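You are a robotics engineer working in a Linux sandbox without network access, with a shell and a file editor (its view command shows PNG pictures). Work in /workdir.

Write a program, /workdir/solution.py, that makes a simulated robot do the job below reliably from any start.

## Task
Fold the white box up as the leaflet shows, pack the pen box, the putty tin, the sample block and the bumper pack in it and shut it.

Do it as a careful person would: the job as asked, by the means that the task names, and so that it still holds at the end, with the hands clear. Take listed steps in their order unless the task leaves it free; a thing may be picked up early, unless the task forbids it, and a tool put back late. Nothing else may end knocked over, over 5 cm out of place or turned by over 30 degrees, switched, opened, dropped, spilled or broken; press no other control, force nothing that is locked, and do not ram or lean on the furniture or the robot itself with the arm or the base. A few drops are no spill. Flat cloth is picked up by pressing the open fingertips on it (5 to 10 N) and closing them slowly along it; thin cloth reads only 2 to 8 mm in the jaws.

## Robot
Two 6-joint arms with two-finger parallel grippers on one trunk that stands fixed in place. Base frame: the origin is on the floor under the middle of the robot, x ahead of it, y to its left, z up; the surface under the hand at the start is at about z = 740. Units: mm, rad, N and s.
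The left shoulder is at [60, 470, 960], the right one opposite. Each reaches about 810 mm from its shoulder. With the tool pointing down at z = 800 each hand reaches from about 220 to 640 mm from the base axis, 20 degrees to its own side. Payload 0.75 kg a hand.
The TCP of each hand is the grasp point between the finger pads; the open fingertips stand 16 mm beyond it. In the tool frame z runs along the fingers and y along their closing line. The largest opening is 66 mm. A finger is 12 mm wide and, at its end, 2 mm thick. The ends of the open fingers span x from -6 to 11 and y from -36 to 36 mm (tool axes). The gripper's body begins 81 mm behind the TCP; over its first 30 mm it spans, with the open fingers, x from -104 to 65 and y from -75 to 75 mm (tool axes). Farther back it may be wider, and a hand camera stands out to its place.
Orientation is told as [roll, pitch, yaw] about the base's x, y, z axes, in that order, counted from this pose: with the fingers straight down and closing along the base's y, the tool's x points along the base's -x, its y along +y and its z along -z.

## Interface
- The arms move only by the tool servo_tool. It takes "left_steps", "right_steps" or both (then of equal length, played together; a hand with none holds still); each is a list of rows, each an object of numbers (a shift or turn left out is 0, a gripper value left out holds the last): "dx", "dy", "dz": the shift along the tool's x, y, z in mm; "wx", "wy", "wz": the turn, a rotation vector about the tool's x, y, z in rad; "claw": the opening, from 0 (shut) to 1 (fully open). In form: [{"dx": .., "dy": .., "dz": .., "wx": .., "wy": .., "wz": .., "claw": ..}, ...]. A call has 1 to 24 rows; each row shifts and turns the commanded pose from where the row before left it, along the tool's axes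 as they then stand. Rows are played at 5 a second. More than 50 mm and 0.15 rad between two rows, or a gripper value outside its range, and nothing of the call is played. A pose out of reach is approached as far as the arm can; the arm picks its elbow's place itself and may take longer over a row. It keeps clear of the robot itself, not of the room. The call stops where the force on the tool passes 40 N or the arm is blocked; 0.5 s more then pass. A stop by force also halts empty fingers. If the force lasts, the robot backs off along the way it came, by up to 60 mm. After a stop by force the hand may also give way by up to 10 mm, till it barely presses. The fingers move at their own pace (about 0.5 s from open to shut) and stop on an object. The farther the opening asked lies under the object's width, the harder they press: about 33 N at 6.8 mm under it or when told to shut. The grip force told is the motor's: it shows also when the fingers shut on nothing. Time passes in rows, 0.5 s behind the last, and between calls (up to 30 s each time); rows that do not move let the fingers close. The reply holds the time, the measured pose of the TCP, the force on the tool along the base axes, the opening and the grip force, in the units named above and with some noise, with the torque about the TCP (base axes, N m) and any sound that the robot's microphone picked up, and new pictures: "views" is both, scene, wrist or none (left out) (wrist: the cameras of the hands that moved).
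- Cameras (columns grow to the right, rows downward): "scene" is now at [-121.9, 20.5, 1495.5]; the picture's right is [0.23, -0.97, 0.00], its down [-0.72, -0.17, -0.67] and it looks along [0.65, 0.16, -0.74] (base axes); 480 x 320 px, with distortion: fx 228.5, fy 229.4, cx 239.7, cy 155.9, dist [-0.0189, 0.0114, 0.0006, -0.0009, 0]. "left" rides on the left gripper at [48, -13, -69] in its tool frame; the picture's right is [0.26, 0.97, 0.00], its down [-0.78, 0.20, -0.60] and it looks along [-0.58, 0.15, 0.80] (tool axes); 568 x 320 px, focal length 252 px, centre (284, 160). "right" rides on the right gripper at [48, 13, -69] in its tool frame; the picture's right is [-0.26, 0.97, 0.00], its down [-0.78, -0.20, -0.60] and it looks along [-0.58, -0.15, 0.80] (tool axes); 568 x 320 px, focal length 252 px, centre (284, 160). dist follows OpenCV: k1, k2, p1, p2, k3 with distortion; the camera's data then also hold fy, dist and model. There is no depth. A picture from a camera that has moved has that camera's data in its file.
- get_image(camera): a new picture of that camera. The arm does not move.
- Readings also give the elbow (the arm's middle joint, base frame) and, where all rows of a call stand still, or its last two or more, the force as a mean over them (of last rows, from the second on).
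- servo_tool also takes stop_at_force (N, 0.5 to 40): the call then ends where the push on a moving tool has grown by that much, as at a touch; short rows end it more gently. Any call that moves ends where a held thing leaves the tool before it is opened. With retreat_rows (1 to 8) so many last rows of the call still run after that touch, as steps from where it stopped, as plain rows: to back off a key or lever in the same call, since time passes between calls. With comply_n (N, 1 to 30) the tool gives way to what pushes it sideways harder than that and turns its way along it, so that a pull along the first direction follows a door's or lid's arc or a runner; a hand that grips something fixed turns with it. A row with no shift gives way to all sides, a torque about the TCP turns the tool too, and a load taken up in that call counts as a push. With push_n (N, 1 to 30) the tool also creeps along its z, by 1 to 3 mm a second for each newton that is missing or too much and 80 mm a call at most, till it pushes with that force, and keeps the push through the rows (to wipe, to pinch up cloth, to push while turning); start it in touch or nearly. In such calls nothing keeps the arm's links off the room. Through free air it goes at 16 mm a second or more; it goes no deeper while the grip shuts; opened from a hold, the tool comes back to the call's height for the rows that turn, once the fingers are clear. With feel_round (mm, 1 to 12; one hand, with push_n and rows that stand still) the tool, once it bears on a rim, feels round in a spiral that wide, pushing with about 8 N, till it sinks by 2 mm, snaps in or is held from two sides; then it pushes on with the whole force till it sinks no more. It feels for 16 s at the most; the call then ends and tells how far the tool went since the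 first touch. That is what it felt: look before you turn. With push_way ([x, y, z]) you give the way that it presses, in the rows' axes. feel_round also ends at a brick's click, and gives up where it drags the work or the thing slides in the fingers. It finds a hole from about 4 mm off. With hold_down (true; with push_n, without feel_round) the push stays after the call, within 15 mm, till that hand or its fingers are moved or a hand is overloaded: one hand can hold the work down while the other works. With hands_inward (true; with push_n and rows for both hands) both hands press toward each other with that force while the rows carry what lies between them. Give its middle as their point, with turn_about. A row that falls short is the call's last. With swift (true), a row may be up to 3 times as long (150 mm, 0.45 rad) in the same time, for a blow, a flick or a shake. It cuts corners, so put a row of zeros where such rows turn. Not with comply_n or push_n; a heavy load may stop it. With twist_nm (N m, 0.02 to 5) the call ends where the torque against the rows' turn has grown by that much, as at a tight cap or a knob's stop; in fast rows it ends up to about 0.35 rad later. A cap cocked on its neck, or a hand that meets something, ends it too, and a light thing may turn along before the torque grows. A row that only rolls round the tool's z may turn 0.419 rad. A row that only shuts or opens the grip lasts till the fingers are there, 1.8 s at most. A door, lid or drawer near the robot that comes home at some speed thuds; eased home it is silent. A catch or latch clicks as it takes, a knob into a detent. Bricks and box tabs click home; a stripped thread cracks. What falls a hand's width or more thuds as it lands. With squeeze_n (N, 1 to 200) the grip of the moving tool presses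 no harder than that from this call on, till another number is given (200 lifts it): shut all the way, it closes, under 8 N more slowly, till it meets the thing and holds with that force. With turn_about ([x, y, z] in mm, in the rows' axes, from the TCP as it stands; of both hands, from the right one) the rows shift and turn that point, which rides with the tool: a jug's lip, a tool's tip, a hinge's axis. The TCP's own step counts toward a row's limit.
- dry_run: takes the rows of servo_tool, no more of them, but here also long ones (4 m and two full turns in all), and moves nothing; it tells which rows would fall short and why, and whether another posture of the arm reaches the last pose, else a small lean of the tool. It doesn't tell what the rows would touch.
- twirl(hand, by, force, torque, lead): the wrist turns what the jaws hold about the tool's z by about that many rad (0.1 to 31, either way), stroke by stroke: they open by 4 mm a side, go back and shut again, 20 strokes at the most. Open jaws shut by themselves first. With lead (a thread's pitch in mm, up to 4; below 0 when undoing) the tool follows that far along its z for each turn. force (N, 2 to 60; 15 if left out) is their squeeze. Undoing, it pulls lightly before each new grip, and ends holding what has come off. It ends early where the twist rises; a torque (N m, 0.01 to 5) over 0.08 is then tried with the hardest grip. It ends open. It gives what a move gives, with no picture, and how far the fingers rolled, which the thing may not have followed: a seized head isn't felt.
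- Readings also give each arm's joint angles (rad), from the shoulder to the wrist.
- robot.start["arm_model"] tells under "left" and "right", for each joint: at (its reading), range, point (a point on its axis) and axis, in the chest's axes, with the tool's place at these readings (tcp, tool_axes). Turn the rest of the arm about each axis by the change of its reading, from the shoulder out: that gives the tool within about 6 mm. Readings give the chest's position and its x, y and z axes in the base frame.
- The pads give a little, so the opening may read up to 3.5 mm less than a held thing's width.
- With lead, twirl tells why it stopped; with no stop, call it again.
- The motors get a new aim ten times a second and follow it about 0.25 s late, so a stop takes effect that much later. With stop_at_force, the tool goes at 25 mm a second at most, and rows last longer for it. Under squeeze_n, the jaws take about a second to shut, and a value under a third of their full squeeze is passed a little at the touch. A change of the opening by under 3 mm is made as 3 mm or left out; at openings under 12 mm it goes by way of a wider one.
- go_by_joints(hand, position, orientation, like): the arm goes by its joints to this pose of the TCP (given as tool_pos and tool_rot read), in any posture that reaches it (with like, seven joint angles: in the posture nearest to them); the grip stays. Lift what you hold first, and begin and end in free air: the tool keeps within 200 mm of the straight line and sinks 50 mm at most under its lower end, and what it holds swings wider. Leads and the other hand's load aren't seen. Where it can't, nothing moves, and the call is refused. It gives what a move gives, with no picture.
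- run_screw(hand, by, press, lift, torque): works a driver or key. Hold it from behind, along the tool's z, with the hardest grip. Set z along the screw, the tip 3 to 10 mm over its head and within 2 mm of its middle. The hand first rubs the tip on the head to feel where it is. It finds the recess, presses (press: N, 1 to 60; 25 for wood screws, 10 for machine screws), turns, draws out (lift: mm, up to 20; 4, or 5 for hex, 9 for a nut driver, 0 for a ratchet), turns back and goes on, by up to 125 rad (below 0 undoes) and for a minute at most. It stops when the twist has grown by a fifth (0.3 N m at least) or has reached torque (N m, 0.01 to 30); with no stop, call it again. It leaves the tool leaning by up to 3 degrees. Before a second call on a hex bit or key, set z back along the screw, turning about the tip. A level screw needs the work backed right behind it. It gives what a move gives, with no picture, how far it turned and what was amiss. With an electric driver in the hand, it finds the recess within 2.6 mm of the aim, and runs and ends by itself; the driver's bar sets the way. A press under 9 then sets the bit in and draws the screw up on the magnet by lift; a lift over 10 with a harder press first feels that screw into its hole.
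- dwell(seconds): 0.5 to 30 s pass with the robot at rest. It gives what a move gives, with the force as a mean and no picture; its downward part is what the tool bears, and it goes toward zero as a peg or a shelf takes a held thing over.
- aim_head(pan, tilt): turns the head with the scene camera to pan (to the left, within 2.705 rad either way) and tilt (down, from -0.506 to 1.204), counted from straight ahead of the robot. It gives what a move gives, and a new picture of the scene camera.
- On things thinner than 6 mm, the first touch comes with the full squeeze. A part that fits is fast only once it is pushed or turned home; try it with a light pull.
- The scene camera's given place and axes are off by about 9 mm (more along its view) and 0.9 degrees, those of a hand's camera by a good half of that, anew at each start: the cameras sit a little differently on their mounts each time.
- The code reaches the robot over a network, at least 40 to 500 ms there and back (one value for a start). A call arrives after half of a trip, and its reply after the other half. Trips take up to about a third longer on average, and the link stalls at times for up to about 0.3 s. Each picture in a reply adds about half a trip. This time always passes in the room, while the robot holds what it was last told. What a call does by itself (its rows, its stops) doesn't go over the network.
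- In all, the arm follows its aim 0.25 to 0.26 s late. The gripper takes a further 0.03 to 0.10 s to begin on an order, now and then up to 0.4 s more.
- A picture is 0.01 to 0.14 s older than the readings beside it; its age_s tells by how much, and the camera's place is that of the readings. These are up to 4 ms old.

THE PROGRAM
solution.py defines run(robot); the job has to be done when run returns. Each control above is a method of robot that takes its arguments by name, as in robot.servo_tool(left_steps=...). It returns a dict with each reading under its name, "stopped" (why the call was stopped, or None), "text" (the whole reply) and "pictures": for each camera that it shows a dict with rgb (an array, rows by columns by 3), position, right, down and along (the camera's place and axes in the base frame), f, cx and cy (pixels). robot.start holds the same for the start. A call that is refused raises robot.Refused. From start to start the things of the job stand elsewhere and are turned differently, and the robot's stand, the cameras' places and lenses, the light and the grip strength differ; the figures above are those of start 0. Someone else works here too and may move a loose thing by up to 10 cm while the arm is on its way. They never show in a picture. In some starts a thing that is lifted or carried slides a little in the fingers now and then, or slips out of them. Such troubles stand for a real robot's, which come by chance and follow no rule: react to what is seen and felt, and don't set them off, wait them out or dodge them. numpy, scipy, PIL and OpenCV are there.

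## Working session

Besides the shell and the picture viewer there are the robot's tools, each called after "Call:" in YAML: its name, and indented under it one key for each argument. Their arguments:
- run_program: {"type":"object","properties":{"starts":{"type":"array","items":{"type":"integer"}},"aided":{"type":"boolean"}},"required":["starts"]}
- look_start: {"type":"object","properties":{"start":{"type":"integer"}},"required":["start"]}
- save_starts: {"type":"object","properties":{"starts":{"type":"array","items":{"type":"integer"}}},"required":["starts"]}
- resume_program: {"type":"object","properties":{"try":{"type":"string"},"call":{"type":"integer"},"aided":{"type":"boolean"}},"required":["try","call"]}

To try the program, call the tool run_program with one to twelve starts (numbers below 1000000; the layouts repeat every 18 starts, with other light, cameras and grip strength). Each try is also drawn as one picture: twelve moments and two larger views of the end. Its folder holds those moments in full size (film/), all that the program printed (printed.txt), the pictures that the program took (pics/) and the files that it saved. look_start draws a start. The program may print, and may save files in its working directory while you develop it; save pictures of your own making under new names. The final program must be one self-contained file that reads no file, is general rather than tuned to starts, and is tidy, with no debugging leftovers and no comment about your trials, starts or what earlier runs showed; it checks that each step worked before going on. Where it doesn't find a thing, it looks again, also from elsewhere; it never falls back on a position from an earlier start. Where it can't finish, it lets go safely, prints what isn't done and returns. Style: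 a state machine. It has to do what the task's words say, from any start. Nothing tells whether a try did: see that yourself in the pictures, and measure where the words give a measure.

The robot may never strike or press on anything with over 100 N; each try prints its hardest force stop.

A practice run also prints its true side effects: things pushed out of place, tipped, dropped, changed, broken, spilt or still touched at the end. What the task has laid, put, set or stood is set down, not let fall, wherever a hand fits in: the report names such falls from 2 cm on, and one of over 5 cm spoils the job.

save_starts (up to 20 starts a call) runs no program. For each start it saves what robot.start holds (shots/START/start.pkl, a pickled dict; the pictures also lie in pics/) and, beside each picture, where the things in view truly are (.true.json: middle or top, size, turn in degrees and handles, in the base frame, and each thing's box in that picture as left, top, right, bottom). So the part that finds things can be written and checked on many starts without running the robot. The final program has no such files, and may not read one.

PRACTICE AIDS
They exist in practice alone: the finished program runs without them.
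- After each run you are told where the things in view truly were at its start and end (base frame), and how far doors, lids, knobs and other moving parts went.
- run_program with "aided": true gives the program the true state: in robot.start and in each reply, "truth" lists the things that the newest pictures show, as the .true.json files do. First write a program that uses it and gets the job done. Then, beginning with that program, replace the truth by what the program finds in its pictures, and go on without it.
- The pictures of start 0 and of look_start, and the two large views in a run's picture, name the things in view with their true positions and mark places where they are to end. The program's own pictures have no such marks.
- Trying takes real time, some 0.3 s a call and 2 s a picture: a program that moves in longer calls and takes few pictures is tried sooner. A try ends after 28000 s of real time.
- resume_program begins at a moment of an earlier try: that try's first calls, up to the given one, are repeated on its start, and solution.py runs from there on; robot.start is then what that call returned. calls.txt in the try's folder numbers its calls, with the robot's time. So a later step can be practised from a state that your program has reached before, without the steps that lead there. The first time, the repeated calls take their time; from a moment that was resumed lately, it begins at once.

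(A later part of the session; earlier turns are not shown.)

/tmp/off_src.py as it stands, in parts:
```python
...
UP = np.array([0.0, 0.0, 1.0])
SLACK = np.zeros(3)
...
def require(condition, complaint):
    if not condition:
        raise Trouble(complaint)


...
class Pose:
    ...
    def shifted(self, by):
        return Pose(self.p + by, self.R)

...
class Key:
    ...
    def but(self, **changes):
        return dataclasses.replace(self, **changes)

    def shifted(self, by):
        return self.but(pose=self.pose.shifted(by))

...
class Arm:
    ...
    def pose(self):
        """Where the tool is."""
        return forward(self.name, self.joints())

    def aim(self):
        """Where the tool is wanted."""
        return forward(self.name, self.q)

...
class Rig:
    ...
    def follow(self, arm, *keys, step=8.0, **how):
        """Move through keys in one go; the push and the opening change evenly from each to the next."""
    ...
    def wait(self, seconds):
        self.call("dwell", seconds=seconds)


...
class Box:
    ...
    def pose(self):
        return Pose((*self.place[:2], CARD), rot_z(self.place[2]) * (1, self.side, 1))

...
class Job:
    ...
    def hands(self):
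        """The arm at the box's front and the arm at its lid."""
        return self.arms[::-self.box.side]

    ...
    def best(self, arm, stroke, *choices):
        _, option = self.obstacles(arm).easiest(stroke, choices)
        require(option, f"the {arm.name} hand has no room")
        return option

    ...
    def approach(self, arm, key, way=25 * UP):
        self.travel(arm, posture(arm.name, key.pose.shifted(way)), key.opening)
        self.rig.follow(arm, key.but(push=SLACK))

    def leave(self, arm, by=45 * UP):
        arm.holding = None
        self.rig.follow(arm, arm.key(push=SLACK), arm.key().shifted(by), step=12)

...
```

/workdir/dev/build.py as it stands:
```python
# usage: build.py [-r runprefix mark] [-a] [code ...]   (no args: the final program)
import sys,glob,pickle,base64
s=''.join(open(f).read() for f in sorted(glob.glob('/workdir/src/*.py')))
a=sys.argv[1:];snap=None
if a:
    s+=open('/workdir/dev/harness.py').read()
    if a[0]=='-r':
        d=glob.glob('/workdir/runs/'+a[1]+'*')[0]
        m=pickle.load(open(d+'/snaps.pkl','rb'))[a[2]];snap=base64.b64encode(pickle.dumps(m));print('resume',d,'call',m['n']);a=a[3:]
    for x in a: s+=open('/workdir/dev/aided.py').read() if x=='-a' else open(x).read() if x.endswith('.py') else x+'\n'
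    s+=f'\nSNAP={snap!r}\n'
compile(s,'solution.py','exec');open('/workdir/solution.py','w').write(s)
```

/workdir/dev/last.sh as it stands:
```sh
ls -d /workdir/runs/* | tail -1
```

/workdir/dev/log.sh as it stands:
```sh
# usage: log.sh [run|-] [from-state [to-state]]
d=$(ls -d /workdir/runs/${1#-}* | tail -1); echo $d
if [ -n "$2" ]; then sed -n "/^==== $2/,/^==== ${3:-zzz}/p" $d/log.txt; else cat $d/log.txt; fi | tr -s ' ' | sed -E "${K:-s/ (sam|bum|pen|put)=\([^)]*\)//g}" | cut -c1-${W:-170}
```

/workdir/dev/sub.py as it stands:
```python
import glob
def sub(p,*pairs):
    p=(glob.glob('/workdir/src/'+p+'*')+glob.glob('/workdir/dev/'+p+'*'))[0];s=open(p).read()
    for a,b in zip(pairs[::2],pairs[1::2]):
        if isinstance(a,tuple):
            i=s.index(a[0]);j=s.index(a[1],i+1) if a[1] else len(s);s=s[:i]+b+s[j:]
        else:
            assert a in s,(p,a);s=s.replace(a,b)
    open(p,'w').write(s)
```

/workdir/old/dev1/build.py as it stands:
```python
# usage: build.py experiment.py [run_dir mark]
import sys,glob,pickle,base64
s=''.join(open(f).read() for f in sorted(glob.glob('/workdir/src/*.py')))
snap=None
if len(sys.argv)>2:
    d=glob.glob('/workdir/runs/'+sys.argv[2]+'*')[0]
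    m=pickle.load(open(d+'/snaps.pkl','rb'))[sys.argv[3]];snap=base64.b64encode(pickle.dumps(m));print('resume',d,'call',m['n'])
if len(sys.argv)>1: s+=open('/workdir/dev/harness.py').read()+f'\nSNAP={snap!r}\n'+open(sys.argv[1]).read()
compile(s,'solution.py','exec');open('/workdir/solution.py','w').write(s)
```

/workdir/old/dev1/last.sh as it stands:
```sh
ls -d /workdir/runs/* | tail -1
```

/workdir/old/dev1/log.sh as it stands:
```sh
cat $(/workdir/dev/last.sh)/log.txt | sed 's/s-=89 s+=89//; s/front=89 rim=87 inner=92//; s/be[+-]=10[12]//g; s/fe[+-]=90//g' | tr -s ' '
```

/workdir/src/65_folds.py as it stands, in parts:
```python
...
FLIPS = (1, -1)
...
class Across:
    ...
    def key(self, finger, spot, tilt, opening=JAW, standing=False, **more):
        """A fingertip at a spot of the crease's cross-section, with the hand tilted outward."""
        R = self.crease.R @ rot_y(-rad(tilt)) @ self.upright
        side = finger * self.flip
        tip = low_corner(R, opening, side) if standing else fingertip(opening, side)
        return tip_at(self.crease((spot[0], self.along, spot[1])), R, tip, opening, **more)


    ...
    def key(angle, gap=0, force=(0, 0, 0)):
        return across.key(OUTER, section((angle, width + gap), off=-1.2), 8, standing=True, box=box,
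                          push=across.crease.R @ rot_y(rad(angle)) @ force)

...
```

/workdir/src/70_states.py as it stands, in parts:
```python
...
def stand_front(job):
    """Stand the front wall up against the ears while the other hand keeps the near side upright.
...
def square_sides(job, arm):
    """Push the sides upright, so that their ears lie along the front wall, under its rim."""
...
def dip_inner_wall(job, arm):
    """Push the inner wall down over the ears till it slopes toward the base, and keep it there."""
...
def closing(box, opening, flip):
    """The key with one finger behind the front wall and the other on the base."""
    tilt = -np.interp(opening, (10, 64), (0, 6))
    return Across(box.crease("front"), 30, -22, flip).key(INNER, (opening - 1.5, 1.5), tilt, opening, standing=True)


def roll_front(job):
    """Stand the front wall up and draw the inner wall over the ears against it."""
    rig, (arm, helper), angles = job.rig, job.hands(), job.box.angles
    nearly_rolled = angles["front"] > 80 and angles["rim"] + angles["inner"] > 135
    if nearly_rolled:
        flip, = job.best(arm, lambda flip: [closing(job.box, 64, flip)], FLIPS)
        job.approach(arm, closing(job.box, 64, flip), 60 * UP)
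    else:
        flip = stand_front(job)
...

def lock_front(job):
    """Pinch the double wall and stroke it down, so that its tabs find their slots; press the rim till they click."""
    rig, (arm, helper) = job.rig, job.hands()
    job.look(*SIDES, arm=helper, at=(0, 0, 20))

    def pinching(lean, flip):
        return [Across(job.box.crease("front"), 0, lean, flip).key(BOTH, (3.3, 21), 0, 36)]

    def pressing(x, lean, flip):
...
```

```bash
cd /workdir; bash dev/log.sh 110 | cut -c1-130 | grep -E "=|click|look|!!"
```

```text
 303 L20 30,113,148 e1,-1,0 F1,-2,-2 o66 g0 ns=88 fs=88 nfe=90 ffe=90 fw=1 front=90 rim=70 inner=108 B=(410,-5,y0,t0)
 look s88 e-2.2,0.9,0.3 rim:79/70 inner:100/108
 311 R4 1,-97,20 e1,-3,-1 F-1,-2,3 o10 g13 inner=109 B=(411,-9,y0,t0)
 319 R4 -1,-90,52 e-1,-1,0 P0,0,-24 F1,1,28 o0 g17 inner=108
 320 R7 0,-90,93 e0,-1,1 F1,0,-2 o0 g16 B=(411,-8,y0,t0)
 326 R7 -43,-87,92 e-3,2,0 F-1,1,-2 o0 g17 B=(412,-7,y0,t0)
 look s96 e-1.7,1.1,0.3 rim:86/70 inner:93/108
!!!! lock_front 334 Trouble("the tabs haven't clicked home") ['lock_front:1885', 'require:35'] ns=88 fs=88 nfe=90 ffe=90 front=90 
 look s173 e-0.7,1.1,0.4 rim:59/70 inner:87/108
 look s141 e-0.4,0.2,0.4 front:59/90 rim:17/70 inner:0/108
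 look s158 e-0.6,1.4,0.4 rim:59/70 inner:88/108
 look s147 e-0.5,1.0,0.3 rim:48/70 inner:8/108
 look s158 e-0.0,3.4,0.3 front:85/90 inner:82/108
 look s174 e-0.8,1.2,0.4 rim:55/70 inner:92/108
 351 R8 -28,-68,8 e-2,0,1 F-4,-4,5 o66 g0 B=(413,-6,y0,t0)
 352 R5 -29,-72,4 e-3,9,0 P0,0,-18 F4,8,15 o44 g16 ns=84 fs=84 nfe=89 front=86 rim=50 inner=72 B=(412,-1,y0,t0)
 353 R4 -31,-80,4 e-6,10,0 P0,0,-18 F3,8,16 o43 g18 ns=85 fs=85 rim=42 inner=82 B=(407,-8,y2,t0)
 354 R1 -32,-85,4 e-7,6,1 P0,0,-10 F0,5,4 o43 g17 rim=41 inner=83 B=(406,-13,y2,t0)
 355 R1 -32,-88,5 e-6,5,1 P0,0,-10 F1,6,5 o43 g18 B=(406,-17,y2,t0)
 356 R1 -31,-90,4 e-6,5,1 P0,0,-10 F1,6,5 o43 g17 front=85
 358 dwell [r F1,5,4] B=(406,-18,y2,t0)
 359 R4 -23,-94,6 e3,1,3 F1,0,-2 o53 g0 ns=75 fs=75 nfe=78 front=57 rim=43 inner=55 B=(410,-4,y2,t0)
 360 R7 -25,-94,64 e0,0,0 F-1,1,-3 o52 g0 ns=73 fs=72 nfe=75 front=52 B=(410,-1,y2,t0)
!!!! roll_front 360 Trouble('the inner wall is not rolled over the ears') ['roll_front:1850', 'require:35'] ns=73 fs=72 nfe=75 ffe
 372 get_image ffe=77
 look s100 e-0.6,1.4,0.5 nfe:87/75 ffe:87/77
 look s91 e-0.4,0.8,0.5 nfe:87/75 ffe:87/77 rim:91/43 inner:6/55
 look s101 e-0.3,1.0,0.5 nfe:87/75 ffe:87/77 rim:88/43 inner:9/55
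 look s107 e-0.5,0.7,0.5 nfe:87/75 ffe:87/77 rim:78/43 inner:21/55
 look s106 e-0.6,0.8,0.5 nfe:88/75 ffe:87/77 rim:59/43 inner:41/55
 look s96 e-0.5,1.0,0.5 nfe:87/75 ffe:87/77 rim:78/43 inner:21/55
 377 L8 -100,54,11 e-2,-2,2 F-2,4,3 o66 g0 B=(410,-2,y2,t0)
 look s37 e-1.3,-0.6,0.5 nfe:87/75 inner:21/55
 look s37 e-1.0,-1.1,0.6 nfe:87/75 inner:21/55
 383 R14 -31,-127,113 e-1,1,-1 F-2,-2,0 o66 g0 B=(410,-1,y2,t0)
 384 R5 -32,-127,79 e-2,1,0 F1,0,1 o66 g0 fs=71 front=51
 385 R2 -30,-115,49 e0,4,7 F-4,-2,9 o66 g1 ns=72 front=58
 386 R2 -31,-95,43 e-1,2,2 P2,2,-5 F-4,-2,7 o66 g1 [l F1,-3,25] ns=75 fs=74 front=77 inner=54
 387 R3 -31,-89,43 e-1,1,1 P2,2,-5 F-5,-3,6 o66 g0 ns=79 fs=79 front=85 inner=53
 388 L7 -84,60,7 e-6,2,0 P0,0,-25 F-5,4,28 o26 g0 [r F-2,-2,4] ns=91 fs=78 front=83 B=(408,2,y2,t0)
 389 R4 -30,-80,43 e0,1,2 P2,1,-5 F-6,-5,10 o66 g0 [l F-5,4,28] fs=86 front=91 inner=49
 390 R4 -27,-73,47 e3,0,8 P2,1,-5 F-8,-9,16 o64 g0 fs=89 front=92 inner=44
 391 R3 -28,-77,31 e2,-8,-6 P2,2,-5 F-2,-6,1 o66 g1 fs=75 front=70 inner=46
 392 R2 -28,-70,30 e2,-4,-5 P1,2,-3 F-1,-6,-1 o66 g1 ns=92 front=79
 393 R6 -28,-69,6 e2,-3,0 P1,2,-22 F-1,-4,23 o65 g0 fs=74 front=81 inner=47
 394 R4 -28,-66,5 e2,0,0 P0,1,-24 F4,2,22 o58 g6 fs=75 front=88 inner=46
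 396 L10 -98,57,12 e0,0,1 F3,-2,-3 o66 g0 [r F3,-0,27] ns=81
 400 get_image nfe=92
 look s38 e-4.9,-0.5,0.2 inner:20/46
 look s42 e-5.0,-0.9,0.7 inner:23/46
 401 L22 106,42,106 e0,0,0 F-3,4,-1 o0 g16 nfe=93
 404 L2 121,61,36 e2,1,0 F5,-4,-2 o0 g16 front=89
 405 L1 115,61,39 e4,1,3 P-1,1,0 F6,-5,0 o0 g17 fs=82 inner=49
 406 L1 109,61,39 e3,1,3 P-1,0,-1 F6,-4,-1 o0 g16 fs=90
 407 L1 106,61,40 e6,1,4 P-1,-1,-2 F9,-6,-2 o0 g17 fs=92
 408 L1 105,63,41 e8,3,5 P-2,0,-2 F9,-4,1 o0 g17 [r F2,1,30] inner=50 B=(407,2,y3,t0)
 410 dwell [l F7,-1,5] B=(406,2,y3,t0)
 411 L11 113,62,70 e2,2,-1 F0,0,-2 o0 g16 fs=81
 418 L1 -104,58,37 e-4,-2,1 F-3,3,3 o0 g16 ns=84 nfe=91
 419 L1 -99,59,36 e-2,-1,0 P1,-1,-1 F-3,1,2 o0 g17 ns=91 nfe=90
 420 L1 -98,59,36 e-1,-1,0 P2,0,-1 F-4,3,3 o0 g17 ns=92
 422 L11 -110,60,71 e1,0,0 F1,0,-2 o0 g17 ns=82 nfe=92
 423 L22 27,-26,221 e-1,1,-2 F-3,3,0 o0 g16 nfe=93
 428 L1 62,-60,51 e2,-1,7 P3,-4,-2 F-3,3,6 o0 g16 ns=81 nfe=92 inner=65
 429 L1 63,-65,46 e3,-2,12 P3,-5,-4 F-8,11,13 o0 g17 [r F2,-2,29] ns=82 fs=82 nfe=89 front=88 inner=84
 430 L1 64,-69,42 e4,-2,14 P3,-4,-5 F-13,18,18 o0 g16 [r F3,1,29] inner=94 B=(407,1,y2,t0)
 431 L1 64,-73,39 e4,-1,15 P3,-4,-5 F-13,20,19 o0 g16 ns=83 fs=83 inner=99 B=(409,0,y1,t0)
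 432 L10 63,-68,97 e3,3,0 F4,-4,-2 o0 g17 ns=84 fs=84 nfe=92 front=89 inner=63
!!!! roll_front 432 Trouble('an ear is in the way of the inner wall') ['roll_front:1834', 'dip_inner_wall:1815'] ns=84 fs=84 nfe=9
 436 R3 -24,-71,7 e1,-1,2 F-1,0,-1 o56 g0 ns=83 fs=83 nfe=88 front=82 inner=56 B=(409,5,y1,t0)
 437 R4 -23,-70,8 e2,0,3 F1,0,-2 o66 g0 ns=77 fs=75 nfe=80 front=56 inner=53 B=(409,21,y1,t0)
 438 R12 -43,-65,86 e0,0,0 F1,0,-3 o66 g0 ns=76 fs=71 nfe=76 front=52 B=(406,24,y0,t0)
 447 get_image ffe=82
 448 get_image rim=47
 look s96 e-1.5,0.9,0.4 nfe:89/76 rim:84/47 inner:17/53
 look s88 e-1.9,0.9,0.4 nfe:89/76 front:57/52 rim:6/47 inner:96/53
 look s100 e-1.7,0.5,0.5 nfe:89/76 rim:94/47 inner:7/53
 look s103 e-1.7,0.5,0.4 nfe:89/76 rim:84/47 inner:17/53
 look s100 e-1.7,0.2,0.5 nfe:89/76 rim:62/47 inner:43/53
 look s85 e-1.5,0.7,0.5 nfe:89/76 rim:85/47 inner:99/53
 452 R4 -98,0,30 e1,0,-1 F-1,-3,1 o2 g21 ns=75 B=(407,24,y0,t0)
 453 R5 -100,0,33 e0,0,0 F3,6,-2 o2 g21 fs=69 front=51 B=(412,-13,y0,t1)
 454 R4 -99,0,34 e0,0,1 F3,5,-1 o24 g0 B=(412,-13,y0,t0)
 look s110 e-1.1,0.0,0.4 nfe:90/76 rim:83/47 inner:19/53
 look s36 e-0.8,-1.8,0.7 inner:20/53
 look s35 e-0.3,-1.8,0.7 inner:20/53
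 470 R2 -30,-115,48 e0,4,6 F-3,-3,7 o66 g0 ns=74 front=56
 471 R2 -31,-95,44 e-1,2,2 P2,2,-5 F-4,-3,6 o66 g0 ns=76 fs=73 front=74 inner=52
 472 R3 -31,-88,42 e-1,2,0 P2,2,-5 F-5,-4,7 o66 g0 ns=81 fs=79 front=83 B=(412,-12,y0,t0)
 473 L7 -83,61,6 e-4,3,0 P0,0,-24 F-4,5,27 o26 g0 [r F-4,-2,6] ns=91 fs=80 B=(410,-11,y1,t0)
 474 R4 -29,-80,43 e1,1,2 P1,-1,-3 F-5,-5,9 o66 g0 [l F-5,4,28] fs=89 front=91 inner=51
 475 R4 -26,-73,46 e4,1,7 P1,0,-5 F-6,-8,15 o65 g0 fs=92 inner=47
 476 R3 -27,-77,30 e3,-9,-7 P1,1,-6 F-1,-4,1 o66 g0 ns=92 fs=73 front=70 inner=50
 477 R2 -28,-72,30 e2,-6,-5 P0,1,-2 F-1,-7,0 o66 g0 front=77
 478 R6 -28,-69,7 e2,-3,1 P0,1,-22 F-1,-4,28 o65 g0 fs=72 front=81 inner=49
 479 R4 -28,-67,5 e2,-1,-1 P0,1,-24 F2,2,23 o58 g4 front=88 inner=47
 481 L10 -99,58,11 e-1,0,0 F3,-2,-2 o66 g0 [r F2,-1,27] ns=81 fs=73
 485 get_image nfe=92
 look s41 e-4.3,-0.6,0.4 inner:22/47
 look s30 e-4.5,3.2,0.3 inner:20/47
 486 L22 106,41,107 e-1,0,1 F-5,4,0 o0 g17 ns=80 nfe=93
 489 L2 121,61,36 e2,1,0 F7,-5,-2 o0 g16 front=89
 490 L1 115,61,38 e3,1,2 P-1,1,0 F7,-4,-2 o0 g16 fs=81 inner=49
 491 L1 110,61,40 e4,1,4 P-1,1,0 F7,-3,0 o0 g16 fs=87
 492 L1 106,61,41 e6,1,5 P-2,1,-1 F9,-5,-1 o0 g17 fs=92
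 493 L1 104,63,40 e7,3,4 P-3,1,-2 F9,-5,0 o0 g16 inner=50 B=(409,-10,y1,t0)
 495 dwell [l F8,-3,-1] ns=81 B=(409,-10,y2,t0)
 496 L10 112,62,72 e0,2,1 F1,1,-2 o0 g17 fs=81
 502 L1 -108,59,35 e-2,-1,-1 P0,-1,-1 F-3,4,2 o0 g17 nfe=92
 503 L1 -103,59,37 e-3,-1,1 F-4,4,3 o0 g16 ns=86 nfe=89
 504 L1 -98,59,36 e-2,-1,0 P1,0,-1 F-6,4,2 o0 g17 ns=92 nfe=90
 505 L1 -98,59,36 e-2,-1,0 P1,0,-1 F-3,2,1 o0 g17 front=88
 506 dwell [l F-6,3,4] front=89
 507 L11 -111,60,70 e1,0,-1 F0,1,-2 o0 g16 ns=81 nfe=92 front=88
 511 L1 62,-65,69 e2,0,1 F1,-1,1 o0 g16 nfe=93
 513 L1 61,-62,52 e1,-3,7 P-2,3,1 F-2,2,4 o0 g17 nfe=92 front=89 inner=65
 514 L1 63,-66,48 e3,-3,13 P-2,3,0 F-8,10,12 o0 g17 nfe=89 front=88 inner=82
 515 L2 63,-69,44 e3,-1,16 P0,0,-5 F-9,13,19 o0 g16 ns=82 fs=82 inner=93 B=(409,-10,y1,t0)
 516 L9 61,-70,95 e1,1,-2 F0,0,-2 o0 g16 ns=83 fs=83 nfe=91 inner=63
!!!! roll_front 516 Trouble('an ear is in the way of the inner wall') ['roll_front:1834', 'dip_inner_wall:1815'] ns=83 fs=83 nfe=9
 518 L4 60,-70,95 e0,0,0 F0,0,0 o14 g0 fs=82 nfe=92
 520 R3 -23,-70,8 e1,-1,2 F0,-1,-3 o57 g1 ns=80 fs=79 nfe=84 front=66 inner=58 B=(409,8,y1,t0)
 521 R4 -23,-68,9 e2,0,3 F1,1,-2 o66 g0 ns=75 fs=67 nfe=76 front=52 inner=56 B=(410,15,y0,t0)
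 522 R12 -43,-65,86 e0,0,-1 F0,-1,-2 o66 g0 B=(408,17,y0,t0)
 531 get_image ffe=85
 532 get_image rim=43
 look s79 e-5.9,0.1,0.2 ns:80/75 nfe:90/76 rim:55/43 inner:36/56
 look s54 e-7.4,1.6,0.2 ns:82/75 nfe:90/76 rim:10/43 inner:26/56
 look s80 e-5.4,0.8,0.2 ns:79/75 nfe:90/76 rim:59/43 inner:34/56
 look s70 e-7.4,-0.1,0.2 ns:82/75 nfe:90/76 rim:68/43 inner:21/56
 look s53 e-7.4,-3.9,0.3 ns:82/75 nfe:90/76 rim:72/43 inner:69/56
 look s81 e-4.5,0.7,0.3 nfe:89/76 rim:78/43 inner:105/56
 536 R4 -96,0,32 e2,0,1 F-2,-4,1 o2 g21 ns=77 nfe=77 front=50 rim=45
 537 R4 -98,0,34 e1,0,0 F2,5,-2 o2 g21 B=(414,-12,y0,t0)
 538 R4 -97,-2,34 e1,-2,0 F0,2,-2 o24 g0 ns=75 nfe=76
 look s75 e-2.0,0.8,0.4 nfe:84/76 rim:78/45 inner:105/56
 look s75 e-1.5,0.9,0.5 nfe:84/76 rim:78/45 inner:105/56
 547 L3 -98,54,10 e1,-2,0 P0,0,-22 F3,-4,22 o66 g0 B=(414,-13,y0,t0)
 look s34 e-3.1,-0.6,0.2 inner:106/56
 look s33 e-2.7,-0.8,0.3 inner:105/56
 555 R2 -31,-119,46 e-1,2,4 F-3,-3,7 o66 g0 ns=74 front=54
 556 R2 -31,-97,42 e-1,1,0 P3,2,-5 F-5,-3,6 o66 g0 ns=77 fs=73 front=75 inner=54
 557 R4 -29,-90,42 e1,0,0 P3,2,-5 F-5,-5,7 o66 g0 ns=81 fs=79 front=83
 558 L7 -83,62,6 e-5,3,0 P0,0,-27 F-3,2,28 o27 g3 [r F-2,-2,4] ns=91 fs=78 front=82 B=(412,-9,y1,t0)
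 559 R4 -29,-80,44 e1,1,3 P1,0,-3 F-4,-5,6 o66 g0 [l F-3,2,28] fs=89 front=90 inner=53
 560 R4 -25,-73,46 e5,1,7 P2,0,-5 F-6,-7,14 o65 g0 fs=93 front=91 inner=49
 561 R3 -27,-77,30 e3,-8,-6 P1,1,-6 F-2,-6,1 o66 g0 ns=92 fs=72 front=70 inner=51
 562 R2 -28,-72,31 e2,-6,-4 P0,2,-2 F0,-5,0 o66 g0 front=76
 563 R6 -27,-68,7 e3,-3,1 P0,2,-22 F0,-4,27 o65 g0 [l F-1,0,26] fs=71 front=81 inner=50
 564 R4 -27,-65,6 e3,0,0 P0,1,-24 F4,2,21 o58 g5 [l F-3,4,30] front=88 inner=48
 566 L10 -98,59,12 e0,0,1 F2,-2,-4 o66 g0 [r F3,2,28] ns=80
 570 get_image nfe=92
 look s30 e-4.6,-0.8,0.2 inner:105/48
 look s31 e-4.2,-0.1,0.4 inner:106/48
 574 L2 122,61,36 e2,1,0 P0,-1,0 F7,-5,-1 o0 g16 fs=72
 575 L1 114,60,39 e2,0,3 P-1,0,1 F6,-4,-2 o0 g16 fs=82 inner=49
 576 L1 108,60,39 e3,0,3 P-1,0,0 F7,-6,0 o0 g16 fs=88
 577 L1 105,61,39 e4,1,3 P-1,0,-1 F10,-6,-1 o0 g16 fs=92 inner=50
 578 L1 103,63,40 e7,3,4 P-2,0,-2 F7,-3,0 o0 g16 nfe=93 front=89 B=(410,-8,y2,t0)
 581 L10 114,61,71 e2,1,0 F1,-1,-1 o0 g16 fs=80
 587 L1 -107,59,37 e-2,-1,1 F-4,3,1 o0 g16 ns=81
 588 L1 -103,59,38 e-2,-1,2 P1,-1,-1 F-4,3,4 o0 g17 ns=87 nfe=90
 589 L1 -99,58,37 e-2,-2,1 P2,-2,-3 F-4,2,4 o0 g16 ns=91
 590 L1 -99,58,36 e-2,-2,0 P2,-2,-3 F-4,3,4 o0 g17 ns=92
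 592 L11 -111,60,71 e0,0,0 F0,1,-2 o0 g16 ns=81 nfe=93
 597 L2 60,-61,57 e0,-1,1 P-1,2,1 F0,-1,2 o0 g17 ns=80 inner=51
 598 L1 62,-62,52 e2,-2,8 P-1,2,1 F-5,5,6 o0 g16 ns=81 fs=81 nfe=92 inner=66
 599 L1 64,-66,49 e4,-3,14 P-1,2,-1 F-5,8,12 o0 g17 nfe=90 front=88 inner=81
 600 L8 61,-71,96 e1,1,-1 F0,-1,-2 o0 g17 nfe=92 front=89 inner=61
!!!! roll_front 600 Trouble('an ear is in the way of the inner wall') ['roll_front:1834', 'dip_inner_wall:1815'] ns=81 fs=81 nfe=9
 602 get_image rim=38
```

```bash
cd /workdir/dev; python3 - <<'E'
from sub import sub
sub('70_',('def roll_front(job):','def lock_front(job):'),'''def close_front(job, flip, helper=None):
    """Slide the finger on the base toward the front wall, so that it takes the inner wall along."""
    rig, (arm, _), axes = job.rig, job.hands(), job.box.pose().R
    off = axes @ ((arm.aim().p - closing(job.box, 64 if helper else 32, flip).pose.p) @ axes * (1, 0, 1))

    def close(openings, force):
        with contextlib.suppress(Slipped):    # the wall may snap ahead of the finger
            keys = [closing(job.box, max(opening, 9.7), flip).but(opening=opening) for opening in openings]
            rig.follow(arm, *(key.shifted(off).but(push=-force * UP) for key in keys), squeeze_n=200)

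    if helper:
        close((58, 52, 46, 40), 18)
        close((34, 28, 24, 20), 18)
        job.leave(helper, axes @ (0, 25, 45))
    else:
        close((28, 24, 20), 18)
    for opening in (16, 12.5, 6, 0):
        close([opening], 10)
    rig.wait(1)
    rolled = 6.5 < arm.opening() < 13
    rig.follow(arm, arm.key(opening=max(33, arm.opening() + 10), push=SLACK), arm.key(), arm.key())
    job.leave(arm, 60 * UP)
    require(rolled, "the inner wall is not rolled over the ears")
    job.box.angles.update(front=90, rim=80, inner=99)


def roll_front(job):
    """Stand the front wall up and draw the inner wall over the ears against it."""
    (arm, helper), angles = job.hands(), job.box.angles
    if angles["front"] > 80 and angles["rim"] + angles["inner"] > 135:
        flip, = job.best(arm, lambda flip: [closing(job.box, 32, flip)], FLIPS)
        job.approach(arm, closing(job.box, 32, flip).shifted(-6 * job.box.pose().R[:, 1]), 60 * UP)
        close_front(job, flip)
    else:
        flip = stand_front(job)
        square_sides(job, helper)
        dip_inner_wall(job, helper)
        close_front(job, flip, helper)
    return lock_front


''')
E
cd ..; python3 dev/build.py -r 107_start34 lock_front "DEV.stop='fold_back_ears'" "DEV.tries=3"
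```

```text
resume /workdir/runs/107_start34 call 302
```

Call:
resume_program:
  try: "runs/107_start34"
  call: 302
  aided: true

```text
start 34: the program ran to its end; ended at 750 s after 78 calls; force stops 0; side effects: none; picture: runs/111_start34/film.png
truly, at the start (base frame, mm): white box middle [389.0, 0.0, 741.0], turned 31.0 degrees; pen box middle [522.0, 295.0, 750.0], turned -153.0 degrees; white box inside top [388.0, 2.0, 743.0], turned 31.0 degrees; putty tin middle [367.0, 456.0, 750.0], turned -143.0 degrees; sample block middle [384.0, -389.0, 749.0], turned 162.0 degrees; bumper pack middle [279.0, -236.0, 750.0], turned 111.0 degrees; white box right lid wing middle [357.0, 261.0, 741.0], turned to 0.0 degrees (shut 90.0, open 0.0); white box right back ear middle [427.0, 163.0, 741.0], turned to 0.0 degrees (shut 90.0, open 0.0); white box lid middle [267.0, 204.0, 741.0], turned to 0.0 degrees (shut 90.0, open 0.0); white box left front ear middle [352.0, -164.0, 741.0], turned to -0.0 degrees (shut 90.0, open 0.0); white box left side middle [289.0, -59.0, 741.0], turned to 0.0 degrees (shut 90.0, open 0.0); white box back wall middle [327.0, 104.0, 741.0], turned to -0.0 degrees (shut 90.0, open 0.0); white box front wall middle [451.0, -104.0, 741.0], turned to -0.0 degrees (shut 90.0, open 0.0); white box wall top middle [465.0, -128.0, 741.0], turned to -0.0 degrees (shut 90.0, open 0.0); white box inner wall middle [479.0, -151.0, 741.0], turned to 0.0 degrees (shut 90.0, open 0.0); white box lid flap middle [210.0, 300.0, 741.0], turned to 0.0 degrees (shut 90.0, open 0.0)
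truly, at the end (base frame, mm): white box middle [412.0, -4.0, 741.0], turned 0.0 degrees; pen box middle [590.0, 372.0, 750.0], turned -179.0 degrees; white box inside top [412.0, -3.0, 743.0], turned 0.0 degrees; putty tin middle [389.0, 492.0, 750.0], turned -17.0 degrees; sample block middle [384.0, -389.0, 749.0], turned 162.0 degrees; bumper pack middle [508.0, -347.0, 750.0], turned -180.0 degrees; white box wall top middle [412.0, -98.0, 791.0], turned to 90.1 degrees (shut 90.0, open 0.0); white box inner wall middle [412.0, -94.0, 766.0], turned to 89.1 degrees (shut 90.0, open 0.0); white box front wall middle [412.0, -101.0, 766.0], turned to 89.4 degrees (shut 90.0, open 0.0); white box left back ear middle [321.0, 117.0, 766.0], turned to -0.1 degrees (shut 90.0, open 0.0); white box left side middle [320.0, -4.0, 766.0], turned to 89.2 degrees (shut 90.0, open 0.0); white box right side middle [504.0, -5.0, 766.0], turned to 89.2 degrees (shut 90.0, open 0.0); white box back wall middle [413.0, 117.0, 742.0], turned to 0.2 degrees (shut 90.0, open 0.0); white box right back ear middle [504.0, 116.0, 766.0], turned to 0.0 degrees (shut 90.0, open 0.0); white box lid middle [413.0, 233.0, 742.0], turned to -0.2 degrees (shut 90.0, open 0.0); white box left lid wing middle [307.0, 237.0, 742.0], turned to 0.0 degrees (shut 90.0, open 0.0)
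truly, parts that move: white box right lid wing turns from 90 (shut) to 0 (open) degrees: 0 at the start, 0 to 1.3 on the way, 1.3 at the end; white box right back ear turns from 90 (shut) to 0 (open) degrees: 0 at the start, 0 to 0 on the way, 0 at the end; white box lid turns from 90 (shut) to 0 (open) degrees: 0 at the start, -0.2 to 0 on the way, -0.2 at the end; white box left front ear turns from 90 (shut) to 0 (open) degrees: -0 at the start, -0 to 89.9 on the way, 89.6 at the end; white box left side turns from 90 (shut) to 0 (open) degrees: 0 at the start, 0 to 89.2 on the way, 89.2 at the end; white box back wall turns from 90 (shut) to 0 (open) degrees: -0 at the start, -0 to 0.2 on the way, 0.2 at the end; white box front wall turns from 90 (shut) to 0 (open) degrees: -0 at the start, -0 to 89.9 on the way, 89.4 at the end; white box wall top turns from 90 (shut) to 0 (open) degrees: -0 at the start, -0 to 90.1 on the way, 90.1 at the end
```

```bash
cd /workdir; bash dev/log.sh 111 | cut -c1-110 | grep -E "rim=|inner=|click|!!" | head -40
```

```text
 303 L20 30,113,148 e1,-1,0 F1,-2,-2 o66 g0 ns=88 fs=88 nfe=90 ffe=90 fw=1 front=90 rim=70 inner=108 B=(410,-5
 311 R4 1,-94,21 e1,-1,0 F0,1,5 o10 g13 inner=109 B=(410,-6,y0,t0)
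 319 R4 -1,-90,53 e-1,-1,1 P0,0,-24 F2,3,28 o0 g15 inner=108
!!!! lock_front 332 Trouble("the tabs haven't clicked home") ['lock_front:1895', 'require:35'] ns=88 fs=88 nfe
 353 R1 -27,-92,5 e-2,2,1 P0,0,-10 F2,5,4 o10 g11 inner=109 B=(411,-4,y0,t0)
 354 R1 -27,-94,4 e-2,1,1 P0,0,-10 F0,4,4 o8 g18 rim=71 B=(411,-5,y0,t0)
 355 dwell [r F2,3,4] rim=72
 356 R4 -22,-93,8 e3,2,5 F0,-1,-1 o33 g0 rim=75 inner=104 B=(412,-2,y0,t0)
 357 R7 -25,-95,63 e0,-1,-1 F-1,0,-3 o33 g0 rim=77 inner=102
==== lock_front call 358 t 708 ns=88 fs=88 nfe=90 ffe=90 front=90 rim=77 inner=102 B=(412,-2,y0,t0)
 366 R4 1,-96,20 e1,-3,-1 F-1,-3,5 o9 g13 ns=89 fs=89 rim=78 B=(412,-4,y0,t0)
 368 R2 1,-96,20 e1,-3,1 P0,0,-16 F1,2,17 o9 g13 heard: click, click rim=80 inner=100
 369 R4 -7,-103,3 e-7,-10,-16 P0,0,-16 F1,2,7 o30 g0 inner=99
 374 R4 0,-90,51 e0,-1,-1 P0,0,-24 F2,3,25 o0 g17 rim=90 inner=89
==== fold_back_ears call 380 t 750 ns=89 fs=89 nfe=90 ffe=90 front=89 rim=90 inner=89 B=(412,-4,y0,t0)
```

```bash
cd /workdir/dev; python3 - <<'E'
from sub import sub
sub('70_','''    rig.wait(1)
    rolled =''','''    rig.wait(2)
    rolled =''')
sub('65_','((0, 0, 0), (15, 63, 0),','((15, 63, 0),')
E
cd ..; for l in 1 13; do OMP_NUM_THREADS=1 python3 dev/dry.py $l 412 -15 2>&1 | tail -2 & done; wait; python3 dev/build.py "DEV.tries=4"
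```

```text
   r shut_lid.tucking (1,) 0.65
done [1046.8000000000004, 445] 12.097602605819702
   l shut_lid.tucking (1,) 0.65
done [1011.4000000000004, 436] 12.298394918441772
```

```bash
cd /workdir; ls; ls src dev; wc -l src/* solution.py; tail -30 solution.py
```

```text
dev
old
pics
runs
shots
solution.py
src
start0
dev:
aided.py
anvil.py
bad.py
build.py
calx.py
clamp.py
close.py
diag.py
dry.py
e.py
e2.py
fit0.pkl
fit0.py
fit1.pkl
fit1.py
fit2.py
fit3.py
fit4.py
fitk.py
fitk2.py
fitk3.py
hard.py
harness.py
kin_check.py
last.sh
lib0.py
lib1.py
lib2.py
load.py
log.sh
map1.py
off.py
plot.py
pry.py
rec.py
roof.py
show.py
shut.py
sub.py
sum.sh
t1.py
t2.py
t3.py
t4.py
t5.py
the.py
thg.py
tops.py
trk.py
twist.py
wings.py
x1.py

src:
10_geometry.py
20_rig.py
30_box.py
35_things.py
40_vision.py
42_tracking.py
44_finding.py
50_planning.py
60_job.py
65_folds.py
70_states.py
75_packing.py
80_main.py
   220 src/10_geometry.py
   184 src/20_rig.py
   118 src/30_box.py
    36 src/35_things.py
   183 src/40_vision.py
   100 src/42_tracking.py
   144 src/44_finding.py
   173 src/50_planning.py
   144 src/60_job.py
   265 src/65_folds.py
   487 src/70_states.py
   188 src/75_packing.py
    78 src/80_main.py
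  2446 solution.py
  4766 total
def find_thing(view,name,last=None,within=0):
    near=last and not within
    t=_find(view,name,last,within);DEV.views[-1]['check' if near else 'thing' if view.arm else 'find']=name
    if view.arm or not t or (name in DEV.truth and DEV.gauge and norm(t.pose.p-true_thing(name).pose.p)>12): note('  see',name[:3],'near'*bool(near),t and (t.pose.p-(true_thing(name).pose.p if name in DEV.truth else 0))[:2])
    return t
def run(robot):
    job=DEV.job=Job(robot);absorb(robot.start);state=survey;failures=collections.Counter()
    s=SNAP and pickle.loads(base64.b64decode(SNAP))
    if s and robot.start.get('time',1)>0:
        job.__dict__.update(unpickled(s['job'],job));DEV.n=s['n'];DEV.truth=s['truth'];DEV.gauge=unpickled(s['gauge']);state=globals()[s['state'].replace('raise_far_side','stand_sides')];job.rig.clicks=s.get('clicks',0)
        for h,a in job.rig.arms.items(): a.__dict__.update(unpickled(s['arms'][h],job))
    first=True;unknown=None
    while state:
        DEV.state=state.__name__
        if not first and unknown is None: mark(state.__name__)
        first=False
        if state.__name__==DEV.stop: break
        try:
            if unknown is not None: take_stock(job,unknown)
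            state,unknown=state(job),None
        except (Trouble,robot.Refused) as trouble:
            note('!!!!',DEV.state,DEV.n,repr(trouble)[:200],[f'{f.name}:{f.lineno}' for f in traceback.extract_tb(trouble.__traceback__)[1:4]],tsum(True));failures[state]+=1
            if failures[state]>=DEV.tries: job.view();job.view(job.arms[0]);job.view(job.arms[1]);break
            back_off(job);_,unknown,state=STEPS[state]
        except Exception: note('!!!!',traceback.format_exc()[-700:]);break
    else: mark('end')
    pickle.dump(DEV.views,open('views.pkl','wb'))
DEV.tries=4

SNAP=None
```

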